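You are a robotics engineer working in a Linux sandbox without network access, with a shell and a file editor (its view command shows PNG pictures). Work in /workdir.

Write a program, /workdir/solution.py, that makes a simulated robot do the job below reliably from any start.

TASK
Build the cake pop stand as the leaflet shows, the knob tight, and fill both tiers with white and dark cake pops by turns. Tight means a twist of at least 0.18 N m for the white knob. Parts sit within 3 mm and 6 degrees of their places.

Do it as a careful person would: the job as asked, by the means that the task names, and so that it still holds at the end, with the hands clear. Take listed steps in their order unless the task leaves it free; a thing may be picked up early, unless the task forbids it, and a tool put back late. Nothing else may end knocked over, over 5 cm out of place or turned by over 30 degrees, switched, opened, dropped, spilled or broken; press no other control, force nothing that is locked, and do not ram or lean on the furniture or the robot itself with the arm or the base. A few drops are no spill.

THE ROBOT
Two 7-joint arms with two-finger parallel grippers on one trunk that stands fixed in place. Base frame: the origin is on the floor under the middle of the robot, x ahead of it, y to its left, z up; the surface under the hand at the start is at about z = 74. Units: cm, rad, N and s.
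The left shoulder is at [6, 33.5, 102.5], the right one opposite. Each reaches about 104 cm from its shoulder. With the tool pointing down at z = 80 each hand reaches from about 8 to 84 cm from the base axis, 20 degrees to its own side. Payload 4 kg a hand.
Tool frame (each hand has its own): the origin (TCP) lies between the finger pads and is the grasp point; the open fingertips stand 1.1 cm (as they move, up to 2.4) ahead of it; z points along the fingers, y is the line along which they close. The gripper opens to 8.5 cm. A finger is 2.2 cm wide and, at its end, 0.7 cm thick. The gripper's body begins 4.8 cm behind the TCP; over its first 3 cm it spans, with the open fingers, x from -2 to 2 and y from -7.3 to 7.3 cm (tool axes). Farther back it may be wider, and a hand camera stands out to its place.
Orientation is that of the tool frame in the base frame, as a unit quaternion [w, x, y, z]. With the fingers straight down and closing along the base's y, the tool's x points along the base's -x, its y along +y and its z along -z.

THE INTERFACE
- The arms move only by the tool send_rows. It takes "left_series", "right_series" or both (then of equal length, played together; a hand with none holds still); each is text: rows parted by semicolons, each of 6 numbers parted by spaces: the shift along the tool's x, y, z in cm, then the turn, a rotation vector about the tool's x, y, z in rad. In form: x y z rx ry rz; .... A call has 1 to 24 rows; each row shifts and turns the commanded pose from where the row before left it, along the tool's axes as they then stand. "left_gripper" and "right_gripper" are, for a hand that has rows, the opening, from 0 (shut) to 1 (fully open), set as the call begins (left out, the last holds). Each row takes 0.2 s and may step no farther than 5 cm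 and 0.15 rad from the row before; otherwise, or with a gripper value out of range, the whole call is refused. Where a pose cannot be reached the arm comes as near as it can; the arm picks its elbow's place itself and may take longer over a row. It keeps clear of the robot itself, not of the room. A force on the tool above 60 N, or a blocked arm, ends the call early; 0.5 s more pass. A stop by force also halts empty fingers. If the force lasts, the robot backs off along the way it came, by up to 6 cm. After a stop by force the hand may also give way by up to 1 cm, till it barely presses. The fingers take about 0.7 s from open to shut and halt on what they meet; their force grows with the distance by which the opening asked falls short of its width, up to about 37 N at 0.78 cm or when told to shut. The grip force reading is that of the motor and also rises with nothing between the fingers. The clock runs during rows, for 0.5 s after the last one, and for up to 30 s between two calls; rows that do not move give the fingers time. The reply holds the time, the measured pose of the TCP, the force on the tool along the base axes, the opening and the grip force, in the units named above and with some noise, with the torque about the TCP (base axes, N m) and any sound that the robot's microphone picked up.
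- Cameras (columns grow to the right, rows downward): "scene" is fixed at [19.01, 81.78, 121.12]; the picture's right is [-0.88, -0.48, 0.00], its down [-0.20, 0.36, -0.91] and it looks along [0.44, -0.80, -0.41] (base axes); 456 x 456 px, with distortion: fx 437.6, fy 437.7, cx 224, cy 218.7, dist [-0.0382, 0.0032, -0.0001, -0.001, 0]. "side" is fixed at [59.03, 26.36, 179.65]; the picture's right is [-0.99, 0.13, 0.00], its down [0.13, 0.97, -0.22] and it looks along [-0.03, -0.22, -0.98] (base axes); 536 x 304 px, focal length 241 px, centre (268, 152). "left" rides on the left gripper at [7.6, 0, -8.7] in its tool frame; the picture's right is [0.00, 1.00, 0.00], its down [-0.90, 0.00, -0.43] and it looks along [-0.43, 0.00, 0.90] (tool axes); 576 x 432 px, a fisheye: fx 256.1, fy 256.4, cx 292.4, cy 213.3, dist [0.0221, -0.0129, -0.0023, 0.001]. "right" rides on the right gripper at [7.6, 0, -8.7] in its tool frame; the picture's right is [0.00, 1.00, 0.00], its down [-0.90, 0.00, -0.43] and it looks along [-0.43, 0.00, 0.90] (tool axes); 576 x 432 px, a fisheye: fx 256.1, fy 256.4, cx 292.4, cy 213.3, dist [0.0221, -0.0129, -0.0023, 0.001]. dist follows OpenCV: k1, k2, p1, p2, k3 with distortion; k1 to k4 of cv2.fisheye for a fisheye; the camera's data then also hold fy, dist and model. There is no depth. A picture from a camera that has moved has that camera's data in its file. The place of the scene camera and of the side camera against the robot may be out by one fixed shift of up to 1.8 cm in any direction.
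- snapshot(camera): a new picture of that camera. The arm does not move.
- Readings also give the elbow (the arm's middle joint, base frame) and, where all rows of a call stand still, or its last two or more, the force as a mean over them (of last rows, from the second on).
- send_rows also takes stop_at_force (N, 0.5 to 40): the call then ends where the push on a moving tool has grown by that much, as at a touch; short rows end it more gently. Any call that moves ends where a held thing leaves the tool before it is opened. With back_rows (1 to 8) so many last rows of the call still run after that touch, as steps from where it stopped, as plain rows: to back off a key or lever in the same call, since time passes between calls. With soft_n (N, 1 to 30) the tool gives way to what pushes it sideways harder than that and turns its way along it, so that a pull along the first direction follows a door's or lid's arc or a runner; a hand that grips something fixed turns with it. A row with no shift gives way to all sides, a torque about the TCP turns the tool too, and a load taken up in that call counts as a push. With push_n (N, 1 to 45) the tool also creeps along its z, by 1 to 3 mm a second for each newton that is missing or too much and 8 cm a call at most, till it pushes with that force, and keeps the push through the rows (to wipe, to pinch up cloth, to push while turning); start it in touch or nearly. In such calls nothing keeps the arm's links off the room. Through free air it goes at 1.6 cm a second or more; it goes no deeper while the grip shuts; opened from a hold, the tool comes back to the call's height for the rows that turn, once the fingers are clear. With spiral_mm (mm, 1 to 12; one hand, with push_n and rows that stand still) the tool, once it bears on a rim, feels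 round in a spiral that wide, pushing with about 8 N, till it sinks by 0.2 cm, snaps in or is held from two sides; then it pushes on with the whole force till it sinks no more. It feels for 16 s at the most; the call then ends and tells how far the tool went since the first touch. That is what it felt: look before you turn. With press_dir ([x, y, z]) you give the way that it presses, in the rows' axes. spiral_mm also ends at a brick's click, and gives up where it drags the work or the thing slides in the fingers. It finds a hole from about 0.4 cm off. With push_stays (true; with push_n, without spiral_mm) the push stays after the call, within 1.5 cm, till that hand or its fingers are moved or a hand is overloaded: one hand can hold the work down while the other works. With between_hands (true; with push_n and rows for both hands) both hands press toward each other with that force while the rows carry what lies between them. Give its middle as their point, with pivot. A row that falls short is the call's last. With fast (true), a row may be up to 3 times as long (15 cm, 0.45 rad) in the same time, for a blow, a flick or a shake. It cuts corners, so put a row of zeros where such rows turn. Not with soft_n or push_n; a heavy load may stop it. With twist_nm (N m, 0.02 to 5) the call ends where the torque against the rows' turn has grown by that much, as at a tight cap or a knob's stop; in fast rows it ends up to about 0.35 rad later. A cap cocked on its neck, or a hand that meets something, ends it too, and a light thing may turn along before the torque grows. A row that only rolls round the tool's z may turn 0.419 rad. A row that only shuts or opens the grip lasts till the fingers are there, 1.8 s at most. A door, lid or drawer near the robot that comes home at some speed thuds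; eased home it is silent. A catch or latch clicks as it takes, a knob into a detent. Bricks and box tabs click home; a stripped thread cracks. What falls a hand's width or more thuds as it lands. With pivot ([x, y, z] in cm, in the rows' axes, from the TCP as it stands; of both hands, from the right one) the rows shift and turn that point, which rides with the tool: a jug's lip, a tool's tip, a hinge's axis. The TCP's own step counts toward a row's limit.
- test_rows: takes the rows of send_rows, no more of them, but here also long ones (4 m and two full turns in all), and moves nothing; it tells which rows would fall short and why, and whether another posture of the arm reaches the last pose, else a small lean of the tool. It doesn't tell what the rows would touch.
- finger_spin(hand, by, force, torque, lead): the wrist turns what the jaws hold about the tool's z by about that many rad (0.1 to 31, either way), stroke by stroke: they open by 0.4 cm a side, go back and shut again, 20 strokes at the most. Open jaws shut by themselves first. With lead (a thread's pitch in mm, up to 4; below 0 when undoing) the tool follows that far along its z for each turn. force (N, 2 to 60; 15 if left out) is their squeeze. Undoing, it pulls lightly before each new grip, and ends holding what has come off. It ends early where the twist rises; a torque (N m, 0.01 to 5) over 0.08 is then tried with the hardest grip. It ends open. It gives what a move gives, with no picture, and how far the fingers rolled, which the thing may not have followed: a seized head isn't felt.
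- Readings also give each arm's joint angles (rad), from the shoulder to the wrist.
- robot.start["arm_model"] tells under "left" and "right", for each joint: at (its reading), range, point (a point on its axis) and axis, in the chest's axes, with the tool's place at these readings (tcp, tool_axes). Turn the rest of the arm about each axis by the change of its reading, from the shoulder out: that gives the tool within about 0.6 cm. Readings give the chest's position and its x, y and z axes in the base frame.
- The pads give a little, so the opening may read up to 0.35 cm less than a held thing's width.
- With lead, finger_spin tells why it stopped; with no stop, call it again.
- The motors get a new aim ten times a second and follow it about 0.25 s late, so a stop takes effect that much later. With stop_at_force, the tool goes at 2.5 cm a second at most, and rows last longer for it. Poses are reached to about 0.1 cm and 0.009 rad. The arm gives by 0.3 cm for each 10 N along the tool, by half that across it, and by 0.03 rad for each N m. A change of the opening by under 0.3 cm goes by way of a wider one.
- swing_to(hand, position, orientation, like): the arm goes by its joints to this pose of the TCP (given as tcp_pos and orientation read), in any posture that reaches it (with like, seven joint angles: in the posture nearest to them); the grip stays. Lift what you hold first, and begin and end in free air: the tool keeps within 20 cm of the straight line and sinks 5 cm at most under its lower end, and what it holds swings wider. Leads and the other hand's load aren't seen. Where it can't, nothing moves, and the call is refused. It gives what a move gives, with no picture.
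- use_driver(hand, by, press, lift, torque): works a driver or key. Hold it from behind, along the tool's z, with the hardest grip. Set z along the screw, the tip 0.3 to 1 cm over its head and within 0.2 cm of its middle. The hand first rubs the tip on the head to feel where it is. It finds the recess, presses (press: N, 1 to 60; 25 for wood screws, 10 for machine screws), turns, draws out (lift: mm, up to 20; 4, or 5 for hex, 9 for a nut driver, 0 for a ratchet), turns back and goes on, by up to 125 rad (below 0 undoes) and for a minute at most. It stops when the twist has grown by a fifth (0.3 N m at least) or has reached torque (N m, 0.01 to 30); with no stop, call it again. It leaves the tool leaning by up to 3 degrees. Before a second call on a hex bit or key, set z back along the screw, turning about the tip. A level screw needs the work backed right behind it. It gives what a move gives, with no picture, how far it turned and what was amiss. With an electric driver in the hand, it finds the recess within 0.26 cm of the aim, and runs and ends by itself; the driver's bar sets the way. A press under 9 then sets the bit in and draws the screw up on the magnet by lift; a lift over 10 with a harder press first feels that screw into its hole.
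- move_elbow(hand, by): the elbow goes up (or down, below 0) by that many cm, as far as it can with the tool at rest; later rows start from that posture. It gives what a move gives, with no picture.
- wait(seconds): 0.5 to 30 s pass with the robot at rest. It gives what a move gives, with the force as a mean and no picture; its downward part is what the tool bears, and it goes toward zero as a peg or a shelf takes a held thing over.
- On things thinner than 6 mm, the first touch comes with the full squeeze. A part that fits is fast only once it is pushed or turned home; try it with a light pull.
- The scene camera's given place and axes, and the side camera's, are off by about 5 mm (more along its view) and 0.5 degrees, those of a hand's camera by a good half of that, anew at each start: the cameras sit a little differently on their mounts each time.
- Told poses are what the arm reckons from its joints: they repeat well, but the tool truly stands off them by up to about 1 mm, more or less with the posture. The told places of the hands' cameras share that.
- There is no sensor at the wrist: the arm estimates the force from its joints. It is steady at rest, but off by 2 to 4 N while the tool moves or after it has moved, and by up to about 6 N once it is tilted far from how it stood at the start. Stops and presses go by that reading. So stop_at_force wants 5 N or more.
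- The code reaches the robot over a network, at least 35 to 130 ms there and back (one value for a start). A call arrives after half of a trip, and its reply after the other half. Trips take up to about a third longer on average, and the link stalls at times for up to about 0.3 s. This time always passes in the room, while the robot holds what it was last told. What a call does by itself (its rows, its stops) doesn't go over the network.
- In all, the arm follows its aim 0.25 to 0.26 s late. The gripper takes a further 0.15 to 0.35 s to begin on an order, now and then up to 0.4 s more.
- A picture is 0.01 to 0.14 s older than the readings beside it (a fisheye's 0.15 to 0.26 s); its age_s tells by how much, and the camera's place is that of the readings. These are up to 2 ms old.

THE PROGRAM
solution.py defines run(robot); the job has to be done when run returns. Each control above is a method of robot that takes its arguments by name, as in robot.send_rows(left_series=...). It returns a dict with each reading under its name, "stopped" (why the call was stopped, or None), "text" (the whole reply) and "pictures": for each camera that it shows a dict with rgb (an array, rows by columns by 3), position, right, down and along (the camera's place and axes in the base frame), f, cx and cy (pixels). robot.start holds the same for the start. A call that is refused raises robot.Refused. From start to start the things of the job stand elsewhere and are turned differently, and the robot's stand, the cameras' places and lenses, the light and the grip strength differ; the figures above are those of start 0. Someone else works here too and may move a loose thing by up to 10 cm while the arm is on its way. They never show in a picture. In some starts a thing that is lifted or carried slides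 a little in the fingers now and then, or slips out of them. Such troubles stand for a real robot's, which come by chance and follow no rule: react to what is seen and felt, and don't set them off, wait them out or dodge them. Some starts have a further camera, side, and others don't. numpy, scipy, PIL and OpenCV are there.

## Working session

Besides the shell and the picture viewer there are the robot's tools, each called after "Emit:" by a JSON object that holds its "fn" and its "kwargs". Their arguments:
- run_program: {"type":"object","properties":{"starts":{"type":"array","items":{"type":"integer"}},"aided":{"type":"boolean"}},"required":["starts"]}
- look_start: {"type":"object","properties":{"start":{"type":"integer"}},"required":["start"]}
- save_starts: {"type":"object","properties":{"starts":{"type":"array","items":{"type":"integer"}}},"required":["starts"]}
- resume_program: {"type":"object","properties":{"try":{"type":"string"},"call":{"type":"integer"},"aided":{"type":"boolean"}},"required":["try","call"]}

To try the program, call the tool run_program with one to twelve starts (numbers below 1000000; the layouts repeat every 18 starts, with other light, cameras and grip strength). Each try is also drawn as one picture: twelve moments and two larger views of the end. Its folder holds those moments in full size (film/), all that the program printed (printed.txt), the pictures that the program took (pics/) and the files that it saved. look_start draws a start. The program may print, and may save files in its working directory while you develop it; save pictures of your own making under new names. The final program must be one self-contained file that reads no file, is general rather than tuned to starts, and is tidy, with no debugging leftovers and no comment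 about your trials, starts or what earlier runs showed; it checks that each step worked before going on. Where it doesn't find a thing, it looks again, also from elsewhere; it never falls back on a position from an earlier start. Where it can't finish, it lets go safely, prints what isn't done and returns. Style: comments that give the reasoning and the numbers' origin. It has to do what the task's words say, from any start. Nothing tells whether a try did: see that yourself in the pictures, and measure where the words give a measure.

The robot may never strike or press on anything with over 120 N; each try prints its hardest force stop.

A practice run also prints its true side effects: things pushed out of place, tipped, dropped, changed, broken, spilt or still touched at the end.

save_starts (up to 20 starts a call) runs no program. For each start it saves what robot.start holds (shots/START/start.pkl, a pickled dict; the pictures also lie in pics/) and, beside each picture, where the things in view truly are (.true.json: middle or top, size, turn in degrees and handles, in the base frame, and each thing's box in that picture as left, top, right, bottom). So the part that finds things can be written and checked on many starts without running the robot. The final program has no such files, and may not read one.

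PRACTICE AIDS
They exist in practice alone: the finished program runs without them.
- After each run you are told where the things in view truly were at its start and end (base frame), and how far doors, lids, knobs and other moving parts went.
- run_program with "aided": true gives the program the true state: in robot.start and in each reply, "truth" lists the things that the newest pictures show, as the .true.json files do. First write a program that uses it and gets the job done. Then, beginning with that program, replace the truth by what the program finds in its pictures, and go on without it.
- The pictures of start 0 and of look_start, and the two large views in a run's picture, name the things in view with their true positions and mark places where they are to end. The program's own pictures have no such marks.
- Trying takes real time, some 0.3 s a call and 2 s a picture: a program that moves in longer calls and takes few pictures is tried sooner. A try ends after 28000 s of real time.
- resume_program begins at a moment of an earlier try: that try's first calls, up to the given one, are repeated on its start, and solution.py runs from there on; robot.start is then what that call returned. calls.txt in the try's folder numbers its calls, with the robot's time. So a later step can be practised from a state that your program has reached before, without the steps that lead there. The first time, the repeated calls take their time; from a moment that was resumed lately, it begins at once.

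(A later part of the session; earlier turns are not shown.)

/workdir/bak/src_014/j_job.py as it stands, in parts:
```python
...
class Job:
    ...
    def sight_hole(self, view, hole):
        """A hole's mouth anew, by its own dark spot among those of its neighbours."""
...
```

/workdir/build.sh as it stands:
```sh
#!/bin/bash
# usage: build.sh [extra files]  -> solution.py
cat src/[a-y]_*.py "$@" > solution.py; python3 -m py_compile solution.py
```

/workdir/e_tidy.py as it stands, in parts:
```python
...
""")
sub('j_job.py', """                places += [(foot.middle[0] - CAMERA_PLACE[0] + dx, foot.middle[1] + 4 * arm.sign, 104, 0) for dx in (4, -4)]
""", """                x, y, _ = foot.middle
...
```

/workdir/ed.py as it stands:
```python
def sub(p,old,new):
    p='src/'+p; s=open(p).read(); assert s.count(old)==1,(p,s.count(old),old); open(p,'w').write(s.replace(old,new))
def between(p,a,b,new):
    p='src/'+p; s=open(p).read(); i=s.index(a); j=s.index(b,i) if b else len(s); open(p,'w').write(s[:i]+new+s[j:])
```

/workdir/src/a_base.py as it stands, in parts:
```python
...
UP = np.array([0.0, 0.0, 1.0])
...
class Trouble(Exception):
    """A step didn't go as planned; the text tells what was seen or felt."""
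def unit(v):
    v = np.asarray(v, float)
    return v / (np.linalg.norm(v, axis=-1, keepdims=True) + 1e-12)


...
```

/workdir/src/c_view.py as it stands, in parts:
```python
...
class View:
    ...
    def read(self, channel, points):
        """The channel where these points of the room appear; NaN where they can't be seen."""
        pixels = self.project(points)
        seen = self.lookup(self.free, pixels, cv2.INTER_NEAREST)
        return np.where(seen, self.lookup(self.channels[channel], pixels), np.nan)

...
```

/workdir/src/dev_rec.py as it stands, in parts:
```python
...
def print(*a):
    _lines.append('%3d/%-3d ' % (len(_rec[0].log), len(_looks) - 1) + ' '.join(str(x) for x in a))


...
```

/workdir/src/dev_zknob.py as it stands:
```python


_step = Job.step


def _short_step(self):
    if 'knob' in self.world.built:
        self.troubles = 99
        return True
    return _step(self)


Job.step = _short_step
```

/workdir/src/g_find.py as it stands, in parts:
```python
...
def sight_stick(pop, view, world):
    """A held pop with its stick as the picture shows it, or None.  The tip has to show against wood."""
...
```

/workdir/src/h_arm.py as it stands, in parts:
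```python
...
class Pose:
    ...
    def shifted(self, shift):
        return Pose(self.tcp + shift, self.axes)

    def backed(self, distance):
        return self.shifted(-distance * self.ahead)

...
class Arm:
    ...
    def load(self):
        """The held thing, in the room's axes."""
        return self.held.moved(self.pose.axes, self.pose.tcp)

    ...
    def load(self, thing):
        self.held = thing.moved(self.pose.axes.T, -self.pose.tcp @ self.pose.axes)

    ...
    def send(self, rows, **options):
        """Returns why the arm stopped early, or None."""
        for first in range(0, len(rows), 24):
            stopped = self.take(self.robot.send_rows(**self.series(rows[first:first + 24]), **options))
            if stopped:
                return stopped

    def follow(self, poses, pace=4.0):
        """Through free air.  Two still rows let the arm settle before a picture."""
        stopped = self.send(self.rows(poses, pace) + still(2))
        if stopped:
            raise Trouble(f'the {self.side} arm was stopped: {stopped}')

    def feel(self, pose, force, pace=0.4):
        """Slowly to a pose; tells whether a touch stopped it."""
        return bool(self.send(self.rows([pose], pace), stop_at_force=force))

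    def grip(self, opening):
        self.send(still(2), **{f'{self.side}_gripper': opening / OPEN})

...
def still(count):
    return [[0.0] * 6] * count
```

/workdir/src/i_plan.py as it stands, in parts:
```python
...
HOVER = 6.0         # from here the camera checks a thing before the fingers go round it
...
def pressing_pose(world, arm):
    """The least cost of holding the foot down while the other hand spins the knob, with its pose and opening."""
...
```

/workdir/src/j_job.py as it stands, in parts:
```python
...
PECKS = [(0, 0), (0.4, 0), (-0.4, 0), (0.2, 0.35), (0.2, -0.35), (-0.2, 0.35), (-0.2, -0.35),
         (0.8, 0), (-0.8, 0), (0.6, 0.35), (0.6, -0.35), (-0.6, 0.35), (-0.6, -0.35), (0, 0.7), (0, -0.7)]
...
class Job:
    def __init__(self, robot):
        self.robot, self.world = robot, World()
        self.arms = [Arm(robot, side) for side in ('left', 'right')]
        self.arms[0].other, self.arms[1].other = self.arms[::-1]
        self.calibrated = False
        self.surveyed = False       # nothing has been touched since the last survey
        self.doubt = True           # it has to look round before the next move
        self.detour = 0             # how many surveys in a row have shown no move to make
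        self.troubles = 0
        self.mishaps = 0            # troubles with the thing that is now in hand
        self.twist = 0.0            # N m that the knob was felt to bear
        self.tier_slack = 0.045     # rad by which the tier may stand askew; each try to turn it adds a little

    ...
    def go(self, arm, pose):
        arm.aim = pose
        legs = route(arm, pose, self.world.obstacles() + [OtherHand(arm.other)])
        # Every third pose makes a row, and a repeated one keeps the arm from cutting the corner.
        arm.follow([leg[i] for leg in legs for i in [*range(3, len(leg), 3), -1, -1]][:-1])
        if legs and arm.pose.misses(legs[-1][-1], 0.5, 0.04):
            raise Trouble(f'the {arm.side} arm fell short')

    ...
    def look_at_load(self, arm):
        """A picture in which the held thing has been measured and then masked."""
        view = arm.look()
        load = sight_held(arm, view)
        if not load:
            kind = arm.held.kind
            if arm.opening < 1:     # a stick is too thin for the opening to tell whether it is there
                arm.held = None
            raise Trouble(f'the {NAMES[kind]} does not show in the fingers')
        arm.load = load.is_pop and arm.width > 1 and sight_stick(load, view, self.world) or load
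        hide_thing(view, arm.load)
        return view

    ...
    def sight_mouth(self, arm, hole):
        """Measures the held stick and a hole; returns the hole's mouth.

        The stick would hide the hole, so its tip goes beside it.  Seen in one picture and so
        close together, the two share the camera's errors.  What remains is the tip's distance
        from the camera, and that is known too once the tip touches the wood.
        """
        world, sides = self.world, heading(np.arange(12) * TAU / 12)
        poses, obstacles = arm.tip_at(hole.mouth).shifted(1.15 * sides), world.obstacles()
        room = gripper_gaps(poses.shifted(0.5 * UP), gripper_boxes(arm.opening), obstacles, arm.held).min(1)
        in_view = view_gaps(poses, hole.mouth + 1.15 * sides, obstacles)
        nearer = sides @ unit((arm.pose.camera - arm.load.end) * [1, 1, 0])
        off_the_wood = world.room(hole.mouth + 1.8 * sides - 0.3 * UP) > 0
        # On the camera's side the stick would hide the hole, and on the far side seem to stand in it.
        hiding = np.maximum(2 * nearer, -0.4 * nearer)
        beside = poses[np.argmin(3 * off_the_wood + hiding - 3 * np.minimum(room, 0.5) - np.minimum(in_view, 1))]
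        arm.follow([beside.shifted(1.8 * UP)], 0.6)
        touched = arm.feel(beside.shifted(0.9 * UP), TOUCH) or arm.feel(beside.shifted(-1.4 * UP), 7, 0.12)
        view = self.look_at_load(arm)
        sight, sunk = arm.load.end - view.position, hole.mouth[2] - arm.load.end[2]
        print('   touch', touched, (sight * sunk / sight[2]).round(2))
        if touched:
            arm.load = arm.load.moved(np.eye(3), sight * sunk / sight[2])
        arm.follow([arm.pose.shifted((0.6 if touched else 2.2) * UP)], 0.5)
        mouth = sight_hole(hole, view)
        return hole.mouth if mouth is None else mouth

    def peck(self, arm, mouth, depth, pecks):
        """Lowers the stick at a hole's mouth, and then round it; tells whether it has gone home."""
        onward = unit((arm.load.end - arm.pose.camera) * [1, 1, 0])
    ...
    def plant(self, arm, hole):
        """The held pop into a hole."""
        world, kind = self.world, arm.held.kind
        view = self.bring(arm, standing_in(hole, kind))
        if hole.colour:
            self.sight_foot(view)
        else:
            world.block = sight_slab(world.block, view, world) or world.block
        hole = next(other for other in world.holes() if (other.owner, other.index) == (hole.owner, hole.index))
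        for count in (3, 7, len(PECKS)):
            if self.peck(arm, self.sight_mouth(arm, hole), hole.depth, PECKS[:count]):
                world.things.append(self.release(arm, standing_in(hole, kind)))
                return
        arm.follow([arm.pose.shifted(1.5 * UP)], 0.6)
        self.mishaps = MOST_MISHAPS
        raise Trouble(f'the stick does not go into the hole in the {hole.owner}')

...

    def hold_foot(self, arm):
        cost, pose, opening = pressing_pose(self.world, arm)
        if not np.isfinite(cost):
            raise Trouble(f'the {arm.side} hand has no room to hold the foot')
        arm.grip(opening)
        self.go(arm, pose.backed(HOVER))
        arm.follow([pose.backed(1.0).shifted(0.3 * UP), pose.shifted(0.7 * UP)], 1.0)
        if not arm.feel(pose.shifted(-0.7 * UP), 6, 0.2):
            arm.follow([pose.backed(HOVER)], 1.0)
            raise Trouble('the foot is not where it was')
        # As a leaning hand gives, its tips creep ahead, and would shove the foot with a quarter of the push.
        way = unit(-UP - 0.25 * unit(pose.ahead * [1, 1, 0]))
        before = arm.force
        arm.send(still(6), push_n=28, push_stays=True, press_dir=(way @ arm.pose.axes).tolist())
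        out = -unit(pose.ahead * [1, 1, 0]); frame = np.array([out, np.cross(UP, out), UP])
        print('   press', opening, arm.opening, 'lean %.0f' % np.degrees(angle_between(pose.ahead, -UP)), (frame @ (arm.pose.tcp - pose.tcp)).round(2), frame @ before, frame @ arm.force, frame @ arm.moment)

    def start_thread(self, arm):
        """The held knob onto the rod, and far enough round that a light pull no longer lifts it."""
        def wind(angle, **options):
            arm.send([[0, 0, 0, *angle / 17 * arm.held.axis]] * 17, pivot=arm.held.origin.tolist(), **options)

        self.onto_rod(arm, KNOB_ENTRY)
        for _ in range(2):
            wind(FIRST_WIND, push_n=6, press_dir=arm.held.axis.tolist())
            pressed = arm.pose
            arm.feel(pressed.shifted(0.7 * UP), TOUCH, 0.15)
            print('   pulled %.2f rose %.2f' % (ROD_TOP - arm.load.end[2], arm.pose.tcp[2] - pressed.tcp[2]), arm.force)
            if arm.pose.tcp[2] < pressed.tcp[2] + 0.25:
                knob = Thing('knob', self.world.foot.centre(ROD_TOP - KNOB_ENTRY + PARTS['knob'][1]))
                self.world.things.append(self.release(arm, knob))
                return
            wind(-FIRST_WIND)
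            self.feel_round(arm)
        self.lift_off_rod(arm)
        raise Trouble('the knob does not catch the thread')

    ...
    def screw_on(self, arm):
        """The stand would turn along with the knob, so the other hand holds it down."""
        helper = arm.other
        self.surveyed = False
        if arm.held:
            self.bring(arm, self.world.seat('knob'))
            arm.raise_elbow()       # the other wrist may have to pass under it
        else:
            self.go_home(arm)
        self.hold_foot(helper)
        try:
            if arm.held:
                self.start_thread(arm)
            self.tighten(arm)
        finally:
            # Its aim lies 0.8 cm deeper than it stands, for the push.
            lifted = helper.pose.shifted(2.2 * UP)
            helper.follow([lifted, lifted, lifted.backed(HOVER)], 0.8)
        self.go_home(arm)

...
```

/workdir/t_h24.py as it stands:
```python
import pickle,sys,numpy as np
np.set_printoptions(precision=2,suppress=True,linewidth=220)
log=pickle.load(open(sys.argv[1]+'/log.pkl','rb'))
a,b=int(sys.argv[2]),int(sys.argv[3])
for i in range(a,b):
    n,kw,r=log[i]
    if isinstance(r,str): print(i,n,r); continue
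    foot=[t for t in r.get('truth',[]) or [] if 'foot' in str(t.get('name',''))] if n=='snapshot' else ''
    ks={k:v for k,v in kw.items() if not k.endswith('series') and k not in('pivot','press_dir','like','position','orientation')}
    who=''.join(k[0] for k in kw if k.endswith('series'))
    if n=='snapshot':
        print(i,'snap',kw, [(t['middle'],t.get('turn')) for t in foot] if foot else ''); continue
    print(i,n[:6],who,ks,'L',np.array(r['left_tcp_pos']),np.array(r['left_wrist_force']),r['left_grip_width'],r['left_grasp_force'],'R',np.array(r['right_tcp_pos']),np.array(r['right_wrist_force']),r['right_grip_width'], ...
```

```bash
cd /workdir && python3 - <<'EOF'
import pickle
log=pickle.load(open('runs/024_start105/log.pkl','rb'))
for n,kw,r in log[140:150]:
    if n=='snapshot': print([t for t in r['truth'] if 'foot' in str(t)][:1]); break
EOF
sed -i "s/\[(t\['middle'\],t.get('turn')) for t in foot\] if foot else ''/[[v for k,v in t.items() if k not in ('name','box','size','handles')] for t in foot]/" t_h24.py
python3 t_h24.py runs/024_start105 142 156 | cut -c1-260; python3 t_h24.py runs/024_start105 186 212| cut -c1-260; python3 t_h24.py runs/024_start105 242 275| cut -c1-260
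```

```text
[{'name': 'round stand foot', 'centre': [54.9, 1.5, 80.7], 'size': [19.0, 18.7, 13.5], 'yaw': -91.0, 'tilt': 0, 'foot_top_z': [74.0, 87.5]}]
142 send_r r {} L [54.95 10.03 79.  ] [-5.  -2.8 28.7] 5.12 5.6 R [54.82  1.61 91.78] [ 0.2  1.1 -0.4] 2.84 
143 snap {'camera': 'right'} [[[54.9, 1.5, 80.7], -91.0, 0, [74.0, 87.5]]]
144 send_r r {} L [54.95 10.03 79.  ] [-5.  -2.1 29. ] 5.12 5.8 R [54.97  1.58 91.12] [-1.   1.5  0.5] 2.84 
145 snap {'camera': 'right'} [[[54.9, 1.5, 80.7], -91.0, 0, [74.0, 87.5]]]
146 send_r r {} L [54.95 10.03 79.  ] [-4.7 -2.5 29. ] 5.12 5.1 R [54.9   1.66 90.75] [ 0.1 -0.2 -0.3] 2.84 
147 send_r r {'stop_at_force': 9.0} L [54.95 10.03 79.  ] [-4.3 -2.5 28.9] 5.12 5.1 R [54.99  1.62 90.04] [-2.5 -0.8  3. ] 2.84 
148 send_r r {'push_n': 6} L [55.02 10.05 79.02] [-2.4 -1.  28.4] 5.08 4.8 R [55.02  1.42 90.01] [-1.3  0.  -0.7] 2.84 stopped in row 11 (left hand): the held thing left the tool;
149 send_r r {'right_gripper': 0.4588235294117647} L [55.02 10.05 79.02] [-2.2 -1.1 28.4] 5.08 4.9 R [55.06  1.44 90.01] [ 0.2  1.2 -0.2] 3.96 
150 send_r l {} L [54.88 14.65 83.71] [0.9 1.  1. ] 4.95 0.0 R [55.11  1.49 89.98] [-1.1  0.1 -1. ] 3.96 
151 send_r r {} L [54.88 14.63 83.7 ] [-0.6  1.1  0. ] 4.95 0.1 R [ 39.95 -50.97 104.95] [-0.3  1.4 -0.7] 3.96 
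152 send_r l {} L [ 39.98  51.03 104.97] [ 0.5  1.1 -0.5] 4.95 0.2 R [ 39.95 -50.96 104.95] [-1.2  1.3 -0.5] 3.96 
153 send_r l {'left_gripper': 1.0} L [ 39.98  51.03 104.97] [ 1.   1.  -0.2] 8.51 0.1 R [ 39.95 -50.96 104.95] [-1.8  1.2 -0.5] 3.96 
154 send_r l {} L [42.01 37.97 99.96] [ 1.1  2.  -1.5] 8.51 0.1 R [ 39.94 -50.98 104.95] [0.2 0.4 0.3] 3.96 
155 snap {'camera': 'left'} [[[54.9, 1.6, 80.7], -91.0, 0, [74.0, 87.5]]]
186 send_r r {'right_gripper': np.float64(0.5529411764705883)} L [59.51  8.8  79.03] [-3.6 -3.  21.7] 5.05 3.1 R [ 40.04 -50.98 105.12] [-0.4 -0.1 -0.8] 4.69 
187 send_r r {} L [59.52  8.77 79.02] [-2.  -0.1 30.3] 5.05 2.2 R [54.87  1.55 96.01] [-0.7  0.8 -0.4] 4.69 
188 snap {'camera': 'right'} [[[54.9, 1.6, 80.7], -91.0, 0, [74.0, 87.5]]]
189 send_r r {} L [59.52  8.73 79.02] [-0.8 -3.3 26.3] 5.05 1.9 R [54.96  1.68 94.66] [-0.7 -0.2 -0.5] 4.69 
190 send_r r {'stop_at_force': 9.0} L [59.56  8.72 79.  ] [-5.1 -6.4 25.6] 5.05 2.7 R [54.9   1.75 91.55] [-1.1  0.9  0.5] 4.69 
191 snap {'camera': 'right'} [[[54.9, 1.6, 80.7], -91.0, 0, [74.0, 87.5]]]
192 send_r r {} L [59.55  8.75 79.  ] [-1.7  2.9 31.4] 5.05 1.4 R [54.86  1.75 91.58] [-0.5  0.1 -0.2] 4.69 
193 send_r r {'stop_at_force': 9.0} L [59.56  8.71 79.  ] [-1.4 -4.7 28.2] 5.05 2.7 R [54.95  1.75 90.13] [-0.2  0.3 -0.3] 4.69 
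194 send_r r {'stop_at_force': 9.0} L [59.54  8.7  79.  ] [-3.1 -6.  27.1] 5.08 2.3 R [54.96  1.73 89.56] [-0.9  0.5  0.3] 4.69 
195 finger  {'hand': 'right', 'by': 12, 'force': 20, 'torque': 0.3, 'lead': 1.25} L [59.8   9.03 77.82] [-1.1 -4.1 29.7] 5.68 15.0 R [55.91  2.86 89.5 ] [ 0.1  0.3 -0.4] 4.16 
196 finger  {'hand': 'right', 'by': 12, 'force': 20, 'torque': 0.3, 'lead': 1.25} L [59.68  9.33 76.87] [-0.9 -2.4 19.3] 6.8 9.5 R [56.25  2.68 89.56] [-0.1  0.6 -0.1] 6.27 the grip shut on nothing
197 send_r r {'right_gripper': 0.5529411764705883} L [59.68  9.34 76.88] [-2.8 -3.1 14.2] 6.8 8.5 R [56.2   2.67 89.52] [-1.1  0.3 -0.4] 4.75 
198 send_r r {} L [59.67  9.33 76.87] [-1.2 -0.6 16.4] 6.8 9.0 R [56.25  2.65 89.54] [-0.1  0.7 -0.1] 4.75 
199 send_r r {} L [59.66  9.33 76.84] [-1.2 -1.5 17. ] 6.83 8.9 R [54.91  1.79 89.54] [ 0.7  1.1 -0.5] 4.75 
200 send_r r {} L [59.67  9.35 76.87] [ 0.9 -1.7 17. ] 6.8 9.2 R [54.89  1.74 91.27] [-1.4  0.2  0.7] 4.75 stopped in row 4 (left hand): the held thing left the tool; 
201 send_r r {'right_gripper': 0.5529411764705883} L [59.67  9.36 76.86] [-1.4 -0.5 16.4] 6.8 9.2 R [54.86  1.75 91.18] [-1.2  0.7  0. ] 4.75 
202 send_r r {} L [59.66  9.35 76.84] [-1.4 -0.7 14.9] 6.83 9.3 R [54.94  1.73 94.54] [-0.3  1.3 -1.2] 4.75 
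203 send_r l {} L [60.01  9.88 77.77] [-1.9  2.7  9.4] 5.78 3.7 R [54.95  1.75 94.51] [-0.3 -0.1 -0.4] 4.75 stopped in row 3 (left hand): the held thing left the tool; 
204 send_r r {} L [60.16  9.7  77.96] [ 2.5  2.1 11.3] 5.45 2.8 R [ 39.95 -50.97 105.05] [ 0.2  1.9 -0.3] 4.75 
205 send_r l {} L [59.84  9.6  80.63] [-1.5  1.1  0.5] 5.08 0.0 R [ 39.98 -50.94 105.05] [-0.5  0.4 -0.7] 4.75 stopped in row 3 (left hand): the held thing left the tool; 
206 send_r l {'stop_at_force': 20} L [ 59.78   9.53 105.11] [1.6 0.8 1.3] 5.05 0.0 R [ 39.98 -50.95 105.05] [-0.8 -0.4 -0.9] 4.75 
207 swing_  {'hand': 'left'} L [ 40.02  51.   104.99] [0.5 0.4 0.9] 5.05 0.1 R [ 39.98 -50.95 105.05] [-0.1  0.6 -0.2] 4.75 
208 send_r l {'left_gripper': 1.0} L [ 40.02  50.99 104.99] [1.8 1.  1.7] 8.51 0.0 R [ 39.98 -50.95 105.05] [-0.3  0.7 -0.6] 4.75 
209 send_r l {} L [ 41.93  37.99 100.  ] [-0.2  2.9  1.3] 8.51 0.0 R [ 39.98 -50.95 105.05] [-0.1  0.7 -0.1] 4.75 
210 snap {'camera': 'left'} [[[56.2, 2.7, 80.7], -92.0, 0, [74.0, 87.5]]]
211 send_r l {} L [42.12 12.02 99.99] [0.  1.3 0. ] 8.51 0.0 R [ 39.97 -50.96 105.05] [-0.4  0.5 -0.5] 4.75 
242 send_r r {} L [58.64 10.86 79.  ] [-3.6  1.2 27.6] 5.15 7.5 R [56.08  2.66 95.64] [-0.9  0.3 -0.3] 4.72 
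243 snap {'camera': 'right'} [[[56.2, 2.7, 80.7], -92.0, 0, [74.0, 87.5]]]
244 send_r r {} L [58.64 10.86 79.  ] [-3.6  1.4 27. ] 5.15 8.2 R [56.17  2.67 94.12] [-0.8  1.5  0.4] 4.72 
245 send_r r {'stop_at_force': 9.0} L [58.64 10.86 79.  ] [-3.5  0.6 27.2] 5.15 7.8 R [56.29  2.75 91.15] [0.4 0.8 1.5] 4.72 
246 snap {'camera': 'right'} [[[56.2, 2.7, 80.7], -92.0, 0, [74.0, 87.5]]]
247 send_r r {} L [58.64 10.86 79.  ] [-3.6  0.4 27. ] 5.15 7.6 R [56.3   2.76 91.18] [0.9 0.8 1.3] 4.72 
248 send_r r {'stop_at_force': 9.0} L [58.64 10.86 79.  ] [-3.9  1.2 27.8] 5.15 7.9 R [56.23  2.64 89.68] [-1.3  1.1  0.5] 4.72 
249 send_r r {'stop_at_force': 9.0} L [58.64 10.86 79.  ] [-3.9  1.3 28. ] 5.15 7.9 R [56.21  2.65 89.5 ] [0.4 1.4 0.1] 4.72 
250 finger  {'hand': 'right', 'by': 12, 'force': 20, 'torque': 0.3, 'lead': 1.25} L [58.77 10.73 79.01] [-1.1 -0.6 28.6] 5.08 3.9 R [55.66  2.72 89.46] [-1.   0.5  0.9] 4.16 
251 finger  {'hand': 'right', 'by': 12, 'force': 20, 'torque': 0.3, 'lead': 1.25} L [58.8  10.73 79.01] [ 0.1 -1.3 28.4] 5.08 2.9 R [55.11  2.66 89.49] [ 0.2  1.1 -0.8] 4.16 the twist at the wrist rose to the torque asked for
252 send_r r {'right_gripper': 0.5529411764705883} L [58.8  10.73 79.01] [ 0.  -1.1 28.4] 5.08 3.3 R [55.14  2.66 89.5 ] [-1.   0.4  0.8] 4.75 
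253 send_r r {} L [58.8  10.73 79.01] [-0.3 -1.7 28. ] 5.08 3.0 R [55.1   2.64 89.56] [-0.2  0.3 -0.5] 4.75 
254 send_r r {} L [58.8  10.73 79.01] [-1.4  0.1 27.4] 5.08 3.2 R [56.25  2.62 89.55] [-1.   0.2 -0.6] 4.75 
255 send_r r {} L [58.8  10.73 79.01] [-1.9 -0.3 27.5] 5.08 3.5 R [56.28  2.6  93.3 ] [-0.3  0.9 -1.5] 4.75 
256 send_r r {'right_gripper': 0.0} L [58.8  10.73 79.01] [-2.3  0.  27.6] 5.08 3.4 R [56.27  2.57 93.31] [-0.2  0.4 -0.6] 0.0 
257 send_r r {'stop_at_force': 6} L [58.8  10.73 79.01] [-2.1  0.2 27.2] 5.08 3.0 R [56.25  2.61 91.74] [-0.6  0.7 -0.1] 0.0 stopped in row 17 (right hand): the force on the tool change
258 send_r r {} L [58.8  10.73 79.01] [-1.9  0.2 27.3] 5.08 3.5 R [56.18  2.66 93.32] [-0.5  1.3 -0.7] 0.0 
259 send_r r {'right_gripper': 0.5529411764705883} L [58.8  10.73 79.01] [-1.9  0.7 27.4] 5.08 3.6 R [56.25  2.64 93.29] [0.2 1.4 0.2] 4.72 
260 send_r r {'stop_at_force': 9.0} L [58.8  10.73 79.01] [-1.2  0.2 28.4] 5.08 3.2 R [56.28  2.66 89.59] [-0.3  1.2  1.7] 4.72 
261 send_r r {'right_gripper': 0.0} L [58.8  10.73 79.01] [-0.8 -2.4 27.9] 5.08 2.6 R [56.23  2.62 89.66] [-2.5  0.1  2.9] 2.84 
262 send_r r {'right_gripper': 0.5529411764705883} L [58.79 10.73 79.01] [-0.9 -2.9 28. ] 5.08 3.2 R [56.25  2.63 89.58] [-1.1  0.5 -0.6] 4.75 
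263 send_r r {'right_gripper': 0.2517647058823529} L [58.78 10.73 79.01] [-1.  -2.2 28.1] 5.08 2.9 R [56.24  2.6  89.64] [-2.6 -0.5  3.3] 2.84 
264 send_r r {'right_gripper': 0.5529411764705883} L [58.84 10.73 79.01] [ 0.9 -1.6 27.5] 5.08 3.1 R [56.21  2.59 89.56] [0.1 0.6 0.2] 4.69 
265 send_r r {'right_gripper': 0.261743444365698} L [58.84 10.73 79.01] [ 0.6 -1.9 27.4] 5.08 2.1 R [56.27  2.6  89.61] [ 2.3 -0.8 -0.6] 2.84 
266 send_r r {'right_gripper': 0.5529411764705883} L [58.83 10.73 79.01] [ 0.2 -2.  27.7] 5.08 2.9 R [56.23  2.63 89.61] [-1.1  0.9  0.4] 4.69 
267 send_r r {} L [58.83 10.73 79.01] [ 0.1 -1.3 28. ] 5.08 2.6 R [56.29  2.67 89.65] [-1.4  1.2 -0.5] 4.69 
268 send_r r {'right_gripper': 0.5529411764705883} L [58.83 10.73 79.01] [-0.3 -1.  28.2] 5.08 2.6 R [56.27  2.67 89.62] [-1.   0.8 -0.2] 4.69 
269 send_r r {} L [58.83 10.73 79.01] [-0.9 -1.7 28.8] 5.08 2.9 R [56.21  2.64 89.6 ] [ 0.3  0.7 -0.1] 4.69 
270 send_r r {} L [58.83 10.73 79.01] [-0.9 -1.8 29.2] 5.08 3.1 R [56.22  2.6  89.65] [-0.1  1.5 -0.2] 4.69 
271 send_r r {} L [58.82 10.73 79.01] [-0.7 -2.1 28.7] 5.08 2.8 R [56.21  2.64 89.56] [ 0.   1.8 -0.1] 4.69 
272 send_r r {} L [58.79 10.73 79.01] [-1.4 -3.9 26.9] 5.08 2.5 R [56.2   2.69 89.64] [-0.2  1.2  0. ] 4.69 
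273 send_r r {'right_gripper': 0.5529411764705883} L [58.78 10.68 79.01] [-0.9  1.1 29.4] 5.08 2.6 R [56.22  2.67 89.64] [-0.3  0.5  0.5] 4.69 
274 send_r r {} L [58.8  10.64 79.01] [-2.7 -2.4 28.7] 5.12 2.7 R [56.29  2.62 89.6 ] [-1.3  0.2  0.9] 4.69 
```

```bash
cd /workdir && cp bak/src_023/i_plan.py src/i_plan.py && cat > e_25.py <<'EOF'
from ed import *
between('j_job.py', '    def hold_foot(self, arm):', '    def start_thread(self, arm):', '''    def hold_foot(self, arm):
        """Shut fingers press on the foot and stay; returns the way that they press."""
        pose, cost = pressing_pose(self.world, arm)
        if not np.isfinite(cost):
            raise Trouble(f'the {arm.side} hand has no room to hold the foot')
        arm.grip(0.0)
        self.go(arm, pose.backed(HOVER))
        arm.follow([pose.backed(1.0).shifted(0.3 * UP), pose.shifted(0.7 * UP)], 1.0)
        if not arm.feel(pose.shifted(-0.7 * UP), 6, 0.2):
            arm.follow([pose.backed(HOVER)], 1.0)
            raise Trouble('the foot is not where it was')
        # As a leaning hand gives, its tips creep ahead, and would shove the foot with a quarter of a plumb push.
        way = unit(-UP - 0.25 * unit(pose.ahead * [1, 1, 0]))
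        arm.send(still(6), push_n=28, push_stays=True, press_dir=(way @ arm.pose.axes).tolist())
        print('   press', (arm.pose.tcp - pose.tcp).round(2), arm.force)
        return way

''')
sub('j_job.py', '        self.hold_foot(helper)\n', '        way = self.hold_foot(helper)\n')
sub('j_job.py', 'lifted = helper.pose.shifted(2.2 * UP)', 'lifted = helper.pose.shifted(-2.2 * way)')
EOF
PYTHONPATH=. python3 e_25.py && diff -r bak/src_023 src | head -120
python3 - <<'EOF'
import pickle,time,glob
for f in sorted(glob.glob('runs/024*/log.pkl')+glob.glob('runs/021*/log.pkl')):
    log=pickle.load(open(f,'rb')); w=[r['wall'] for n,k,r in log[1:] if isinstance(r,dict)]
    print(f,time.strftime('%H:%M:%S',time.gmtime(w[0])),time.strftime('%H:%M:%S',time.gmtime(w[-1])),int(w[-1]-w[0]),len(log))
EOF
```

```text
Only in src: dev_zknob.py
diff -r bak/src_023/j_job.py src/j_job.py
16c16,18
< TIGHT = 0.23            # N m: the 0.18 asked for, and twice the error of a mean of twelve readings
---
> LEAST_TWIST = 0.18      # N m, as the task asks
> TIGHT = LEAST_TWIST + 0.05      # with twice the error of a mean of twelve readings
> SPIN_TWIST = 0.3        # N m; a single reading is off by up to 0.1
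393a396
>         """Shut fingers press on the foot and stay; returns the way that they press."""
403c406,408
<         arm.send(still(6), push_n=25, push_stays=True, press_dir=(-UP @ arm.pose.axes).tolist())
---
>         # As a leaning hand gives, its tips creep ahead, and would shove the foot with a quarter of a plumb push.
>         way = unit(-UP - 0.25 * unit(pose.ahead * [1, 1, 0]))
>         arm.send(still(6), push_n=28, push_stays=True, press_dir=(way @ arm.pose.axes).tolist())
404a410
>         return way
427c433,436
<         """Spins the knob till it resists: it has 5.7 turns to go.  The fingers end open, back at the grasp."""
---
>         """Spins the knob, which has 5.7 turns to go; tells whether it has resisted with SPIN_TWIST.
> 
>         The fingers end open, back at the grasp.
>         """
429c438,439
<             stopped = arm.take(self.robot.finger_spin(hand=arm.side, by=12, force=20, torque=0.3, lead=THREAD_PITCH))
---
>             reply = self.robot.finger_spin(hand=arm.side, by=12, force=20, torque=SPIN_TWIST, lead=THREAD_PITCH)
>             stopped = arm.take(reply)
435a446
>         return 'torque asked' in (stopped or '')
509c520
<                 self.spin(arm, grasp)
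---
>                 resisted = self.spin(arm, grasp)
515,516c526,528
<             self.twist = self.wrench(arm)
<             print(f'The knob bears a twist of about {self.twist:.2f} N m.')
---
>             # The wrench reads the twist once the pads have slipped and crept, so the knob has borne no less.
>             self.twist = max(self.wrench(arm), SPIN_TWIST * resisted)
>             print(f'The knob has borne a twist of about {self.twist:.2f} N m.')
532c544
<         self.hold_foot(helper)
---
>         way = self.hold_foot(helper)
539c551
<             lifted = helper.pose.shifted(2.2 * UP)
---
>             lifted = helper.pose.shifted(-2.2 * way)
693,694c705
<         # A knob that runs free reads about 0.05 N m.
<         if 'knob' in self.world.built and self.twist < 0.08:
---
>         if 'knob' in self.world.built and self.twist < LEAST_TWIST:
runs/021_start100/log.pkl 01:07:19 01:30:31 1391 289
runs/021_start101/log.pkl 01:06:26 01:49:13 2567 498
runs/021_start102/log.pkl 01:06:26 02:11:27 3900 660
runs/021_start103/log.pkl 01:07:25 02:08:36 3670 635
runs/021_start104/log.pkl 01:05:39 02:26:17 4838 879
runs/021_start105/log.pkl 01:07:14 02:24:04 4609 808
runs/021_start106/log.pkl 01:06:30 02:29:39 4989 909
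runs/021_start107/log.pkl 01:05:40 01:24:49 1148 229
runs/021_start108/log.pkl 01:06:26 02:24:28 4682 798
runs/021_start109/log.pkl 01:05:39 02:19:20 4421 797
runs/021_start110/log.pkl 01:07:21 02:17:52 4230 735
runs/021_start111/log.pkl 01:05:36 02:24:12 4715 833
runs/024_start105/log.pkl 04:04:49 04:41:04 2175 365
runs/024_start106/log.pkl 04:04:53 04:28:53 1439 269
runs/024_start111/log.pkl 04:05:57 04:28:03 1325 217
runs/024_start113/log.pkl 04:04:52 04:32:12 1640 307
runs/024_start117/log.pkl 04:04:52 04:29:59 1507 265
runs/024_start123/log.pkl 04:05:55 04:31:49 1554 304
```

```bash
cd /workdir && cat > t_blind.py <<'EOF'
import glob,re,collections
cnt=collections.Counter()
for f in sorted(glob.glob('runs/01[7-9]*/dev.txt')+glob.glob('runs/02[01]*/dev.txt')):
    L=[l[8:].strip() for l in open(f).read().split('\n')]
    for i,l in enumerate(L):
        if l.startswith('touch '):
            touched=l.split()[1]=='True'
            st=L[i-1]
            seen=False
            if st.startswith('stick'):
                p=st.split(); m=re.search(r'\] (\d+) ([\d.]+) ',st)
                seen=float(p[1])>0.35 and float(p[2])>0.45 and float(m.group(2))>0.55
            hole=L[i+1].startswith('hole')
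            j=i+1+hole; sinks=[]
            while j<len(L) and L[j].startswith('sink'): sinks.append(float(L[j].split()[1])); j+=1
            ok=bool(sinks) and abs(sinks[-1])<0.55
            key=('tip' if seen else 'NOTIP','hole' if hole else 'NOHOLE','touch' if touched else 'NOTOUCH')
            cnt[key+(ok,)]+=1
            if not seen and not(hole and touched): print(f[5:17],key,sinks,[x[:70] for x in L[j:j+3] if 'Trouble' in x])
for k in sorted(cnt): print(k,cnt[k])
EOF
python3 t_blind.py
```

```text
Traceback (most recent call last):
  File "/workdir/t_blind.py", line 12, in <module>
    seen=float(p[1])>0.35 and float(p[2])>0.45 and float(m.group(2))>0.55
                              ~~~~~^^^^^^
ValueError: could not convert string to float: '['
```

```bash
cd /workdir && grep -h "stick " runs/02[01]*/dev.txt | grep -v Trouble | head -3; grep -h "stick " runs/019*/dev.txt | grep -v Trouble | head -2;  sed -i "s#glob.glob('runs/01\[7-9\]\*/dev.txt')+##" t_blind.py && python3 t_blind.py; ls runs/019_start*/dev.txt runs/018*/dev.txt| head -3
```

```text
228/71     lying stick 0.78 was 0.89 turned 1.8 [-0.02 -0.01 -0.02]
231/72     lying stick 0.82 was 0.86 turned 1.8 [-0.02 -0.01 -0.02]
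239/73     stick 0.74 0.59 [-0.   -0.01] 20 1.00 0.21 turned 2.8
223/39     stick 0.57 0.84 [-0.   -0.01] 20 0.70 0.04 turned 3.3
227/40     stick 0.75 0.68 [0.01 0.  ] 20 1.00 0.08 turned 4.7
020_start93/ ('NOTIP', 'hole', 'NOTOUCH') [-0.88] ['Trouble: the stick does not go into the hole in the block.']
('NOTIP', 'hole', 'NOTOUCH', False) 1
('NOTIP', 'hole', 'touch', False) 2
('NOTIP', 'hole', 'touch', True) 1
('tip', 'hole', 'touch', True) 99
runs/018_start63/dev.txt
runs/018_start64/dev.txt
runs/018_start68/dev.txt
```

```bash
cd /workdir && cat > e_26.py <<'EOF'
from ed import *
sub('j_job.py', '''        arm.load = load.is_pop and arm.width > 1 and sight_stick(load, view, self.world) or load
''', '''        measured = load.is_pop and arm.width > 1 and sight_stick(load, view, self.world)
        arm.load, self.tip_seen = measured or load, bool(measured)
''')
sub('j_job.py', '''        self.twist = 0.0            # N m that the knob was felt to bear
''', '''        self.tip_seen = False       # the last picture of a held pop showed its stick's tip
        self.twist = 0.0            # N m that the knob was felt to bear
''')
sub('j_job.py', '''        """Measures the held stick and a hole; returns the hole's mouth.
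''', '''        """Measures the held stick and a hole; returns the hole's mouth, or None if it has lost track of the tip.
''')
sub('j_job.py', '''        mouth = sight_hole(hole, view)
        return hole.mouth if mouth is None else mouth
''', '''        mouth = sight_hole(hole, view)
        # An unseen tip that hangs beyond the foot's rim would meet the table at about a hole's depth.
        if self.tip_seen or touched and mouth is not None:
            return hole.mouth if mouth is None else mouth
''')
sub('j_job.py', '''            if self.peck(arm, self.sight_mouth(arm, hole), hole.depth, PECKS[:count]):
''', '''            mouth = self.sight_mouth(arm, hole)
            if mouth is None:
                break
            if self.peck(arm, mouth, hole.depth, PECKS[:count]):
''')
EOF
PYTHONPATH=. python3 e_26.py; mv src/dev_zknob.py bak/; grep -n "depth" src/e_world.py src/d_things.py | head; sed -n 1,60p t_mock.py
```

```text
src/e_world.py:8:    def __init__(self, owner, index, mouth, depth, colour):
src/e_world.py:9:        self.owner, self.index, self.mouth, self.depth, self.colour = owner, index, mouth, depth, colour
src/e_world.py:10:        self.ball = mouth + (STICK_LENGTH - depth) * UP
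src/e_world.py:41:        return [Hole(owner, i, mouth, depth, None if owner == 'block' else COLOURS[(i + 1) % 2])
src/e_world.py:42:                for owner, mouths, depth in owners for i, mouth in enumerate(mouths)]
"""Job logic with perfect sight and a kinematic robot."""
from dev import *
import dev, builtins, traceback
G=dev.__dict__
class Mock:
    class Refused(Exception): pass
    def __init__(s):
        s.p={'left':Pose([42,17,108.],DOWN),'right':Pose([49,-22,105.],DOWN)}; s.o={'left':8.5,'right':8.5}; s.t=0; s.job=None; s.start=s.reply(); s.worst=0
    def reply(s,**k):
        r=dict(stopped=None,text='',t=s.t)
        for h,p in s.p.items():
            r.update({h+'_tcp_pos':p.tcp.copy(),h+'_orientation':np.roll(Rotation.from_matrix(p.axes).as_quat(),1),h+'_grip_width':s.o[h],h+"_joint angles":EASY_JOINTS,h+'_wrist_force':[0,0,0],h+'_moment':[0,0,0],h+'_grasp_force':30})
        r.update(k); return r
    def swing_to(s,hand,position,orientation,like):
        s.p[hand]=Pose(position,Rotation.from_quat(np.roll(orientation,-1)).as_matrix()); s.t+=7; return s.reply()
    def finger_spin(s,hand,by,**k):
        s.t+=50; return s.reply(**{'fingers rolled':12,'stopped':'tight'})
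    def send_rows(s,**k):
        for h in s.p:
            if h+'_series' not in k: continue
            rows=np.array([[float(x) for x in r.split()] for r in k[h+'_series'].split(';')]); assert len(rows)<=24 and norm(rows[:,:3]).max()<=5 and norm(rows[:,3:5]).max()<=.15 and abs(rows[:,5]).max()<=.419
            s.t+=.7+.2*len(rows); arm=s.job.arms[h=='right']
            for r in rows:
                p=s.p[h]; pv=np.array(k.get('pivot',[0,0,0.])); R=turn(r[3:]); s.p[h]=Pose(p.tcp+p.axes@(r[:3]+pv-R@pv),p.axes@R)
                w,ro,be,tw=arm.posture(s.p[h]); 
                if norm(w-arm.shoulder)>72 or abs(tw)>2.95 or be>2.0 or abs(ro)>2.5: s.bad.add('%s st%.0f r%.1f b%.1f t%.1f'%(h[0],norm(w-arm.shoulder),ro,be,tw))
            if h+'_gripper' in k:
                g=k[h+'_gripper']; assert 0<=g<=1; s.o[h]=g*8.5 if g else s.width.get(h,0)
        return s.reply(stopped='torque' if 'twist_nm' in k else None)
class V:
    def __init__(s,arm): s.position=arm.pose.to_room(CAMERA_PLACE[None])[0]
def load_world(n,W):
    sl,th=pickle.load(open('v/world%d.pkl'%n,'rb'))
    W.foot,W.block,W.tray,W.leaflet,W.cup=[None if v is None else c(*v) for c,v in zip((Foot,Block,Tray,Leaflet,Cup),sl)]; W.things=[Thing(*t) for t in th]
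def survey(s):
    s.look_round()
    if not s.world.foot: load_world(s.n,s.world); s.prepare(s.world)
    s.surveyed=True
_reach,_feel=Job.reach,Arm.feel
def reach(s,m): s.robot.width={m.arm.side:m.width}; return _reach(s,m)
def sink(s,arm,floor,slack): arm.follow([arm.pose.shifted((floor-arm.load.end[2])*UP)],.4); return 0
Job.survey,Job.reach,Job.sink,Job.calibrate=survey,reach,sink,lambda *a:0
Arm.look=lambda s:V(s); Arm.feel=lambda s,p,f,pace=.4:pace==.15 or _feel(s,p,f,pace) or f==6
Job.wrench=lambda *a:.35
_f2=Arm.feel; Arm.feel=lambda s,p,f,pace=.4:_f2(s,p.shifted(.7*UP) if (f,pace)==(6,.12) else p,f,pace)
G.update(resight=lambda t,v,w:Thing(t.kind,t.origin,t.axis,t.spoke),sight_held=lambda a,v:a.load,sight_stick=lambda p,v,w:p,sight_slab=lambda s,v,w:s,sight_hole=lambda h,v:h.mouth,hide_thing=lambda *a:0)
def mock(n,prepare=lambda w:0,verbose=False):
    out=[]; G['print']=lambda *a:out.append(' '.join(map(str,a)))
    r=Mock(); r.bad=set(); r.width={}; j=r.job=Job(r); j.n=n; j.prepare=prepare; t0=time.time()
    try: j.work(); j.finish()
    except Exception: out.append(traceback.format_exc())
    mv=[o for o in out if ' -> ' in o]
    print(n,'moves',len(mv),'t %.0f cpu %.0f'%(r.t,time.time()-t0),[o for o in out if o[0]!=' ' and ' -> ' not in o],sorted(r.bad)[::max(1,len(r.bad)//3)],flush=True)
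    if verbose: print('\n'.join(o for o in out if o[0]!=' '))
if __name__=='__main__':
    for n in sys.argv[1:]:
        if n!='v': mock(int(n),verbose='v' in sys.argv)
```

```bash
cd /workdir && export OMP_NUM_THREADS=1 && sed -n 33,42p src/e_world.py && sed -n 10,20p src/d_things.py && ./build.sh && (python3 t_mock.py 0 3 6 > m1.txt & python3 t_mock.py 9 15 17 > m2.txt; wait) ; cat m1.txt m2.txt | cut -c1-250; python3 final.py && python3 lint.py && diff bak/solution_023.py solution.py
```

```text
        return not thing.is_pop and thing.steep and Rod(*self.foot.values).gap(thing.end) < 0.4

    def holes(self):
        """In the leaflet's view from above, the foot's left hole and the tier's far left one are dark."""
        owners = [('block', self.block.holes(), BLOCK_HOLE_DEPTH)] if self.block else []
        if 'tier' in self.built:
            owners.append(('tier', self.seat('tier').holes(), HOLE_DEPTH))
        owners.append(('foot', self.foot.holes(), HOLE_DEPTH))
        return [Hole(owner, i, mouth, depth, None if owner == 'block' else COLOURS[(i + 1) % 2])
                for owner, mouths, depth in owners for i, mouth in enumerate(mouths)]
BLOCK_TOP = TABLE + 3.6
BLOCK_HOLES = np.array([[x, y] for x, ys in ((-7, (-7, 0, 7)), (0, (-10.5, -3.5, 3.5, 10.5)), (7, (-7, 0, 7)))
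                        for y in ys])
FOOT_RADIUS, FOOT_TOP, FOOT_HOLE_RING = 9.5, TABLE + 2.8, 7.7
ROD_RADIUS, ROD_TOP = 0.4, TABLE + 13.5
TIER_RADIUS, TIER_HOLE_RING, HUB_HEIGHT = 5.2, 3.9, 2.0
HOLE_DEPTH, BLOCK_HOLE_DEPTH = 2.0, 3.05
BALL_RADIUS, STICK_RADIUS, STICK_LENGTH = 1.55, 0.2, 9.45      # length from the ball's centre
CUP_RADIUS, CUP_TOP = 5.0, TABLE + 12
COLOURS = ('white', 'dark')

0 moves 14 t 804 cpu 20 ['The knob has borne a twist of about 0.35 N m.', 'The stand is built and filled.'] []
3 moves 15 t 796 cpu 34 ['The knob has borne a twist of about 0.35 N m.', 'The stand is built and filled.'] []
6 moves 15 t 823 cpu 30 ['The knob has borne a twist of about 0.35 N m.', 'The stand is built and filled.'] []
9 moves 16 t 880 cpu 40 ['The knob has borne a twist of about 0.35 N m.', 'The stand is built and filled.'] []
15 moves 15 t 839 cpu 26 ['The knob has borne a twist of about 0.35 N m.', 'The stand is built and filled.'] []
17 moves 15 t 811 cpu 23 ['The knob has borne a twist of about 0.35 N m.', 'The stand is built and filled.'] []
2736 lines; long: []
unused def run
unused arg outline view
unused def __getitem__
unused def __len__
2047c2047,2049
< TIGHT = 0.23            # N m: the 0.18 asked for, and twice the error of a mean of twelve readings
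---
> LEAST_TWIST = 0.18      # N m, as the task asks
> TIGHT = LEAST_TWIST + 0.05      # with twice the error of a mean of twelve readings
> SPIN_TWIST = 0.3        # N m; a single reading is off by up to 0.1
2068a2071
>         self.tip_seen = False       # the last picture of a held pop showed its stick's tip
2190c2193,2194
<         arm.load = load.is_pop and arm.width > 1 and sight_stick(load, view, self.world) or load
---
>         measured = load.is_pop and arm.width > 1 and sight_stick(load, view, self.world)
>         arm.load, self.tip_seen = measured or load, bool(measured)
2307c2311
<         """Measures the held stick and a hole; returns the hole's mouth.
---
>         """Measures the held stick and a hole; returns the hole's mouth, or None if it has lost track of the tip.
2330c2334,2336
<         return hole.mouth if mouth is None else mouth
---
>         # An unseen tip that hangs beyond the foot's rim would meet the table at about a hole's depth.
>         if self.tip_seen or touched and mouth is not None:
>             return hole.mouth if mouth is None else mouth
2360c2366,2369
<             if self.peck(arm, self.sight_mouth(arm, hole), hole.depth, PECKS[:count]):
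---
>             mouth = self.sight_mouth(arm, hole)
>             if mouth is None:
>                 break
>             if self.peck(arm, mouth, hole.depth, PECKS[:count]):
2414a2424
>         """Shut fingers press on the foot and stay; returns the way that they press."""
2424c2434,2437
<         arm.send(still(6), push_n=25, push_stays=True, press_dir=(-UP @ arm.pose.axes).tolist())
---
>         # As a leaning hand gives, its tips creep ahead, and would shove the foot with a quarter of a plumb push.
>         way = unit(-UP - 0.25 * unit(pose.ahead * [1, 1, 0]))
>         arm.send(still(6), push_n=28, push_stays=True, press_dir=(way @ arm.pose.axes).tolist())
>         return way
2446c2459,2462
<         """Spins the knob till it resists: it has 5.7 turns to go.  The fingers end open, back at the grasp."""
---
>         """Spins the knob, which has 5.7 turns to go; tells whether it has resisted with SPIN_TWIST.
> 
>         The fingers end open, back at the grasp.
>         """
2448c2464,2465
<             stopped = arm.take(self.robot.finger_spin(hand=arm.side, by=12, force=20, torque=0.3, lead=THREAD_PITCH))
---
>             reply = self.robot.finger_spin(hand=arm.side, by=12, force=20, torque=SPIN_TWIST, lead=THREAD_PITCH)
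>             stopped = arm.take(reply)
2453a2471
>         return 'torque asked' in (stopped or '')
2524c2542
<                 self.spin(arm, grasp)
---
>                 resisted = self.spin(arm, grasp)
2530,2531c2548,2550
<             self.twist = self.wrench(arm)
<             print(f'The knob bears a twist of about {self.twist:.2f} N m.')
---
>             # The wrench reads the twist once the pads have slipped and crept, so the knob has borne no less.
>             self.twist = max(self.wrench(arm), SPIN_TWIST * resisted)
>             print(f'The knob has borne a twist of about {self.twist:.2f} N m.')
2547c2566
<         self.hold_foot(helper)
---
>         way = self.hold_foot(helper)
2554c2573
<             lifted = helper.pose.shifted(2.2 * UP)
---
>             lifted = helper.pose.shifted(-2.2 * way)
2706,2707c2725
<         # A knob that runs free reads about 0.05 N m.
<         if 'knob' in self.world.built and self.twist < 0.08:
---
>         if 'knob' in self.world.built and self.twist < LEAST_TWIST:
```

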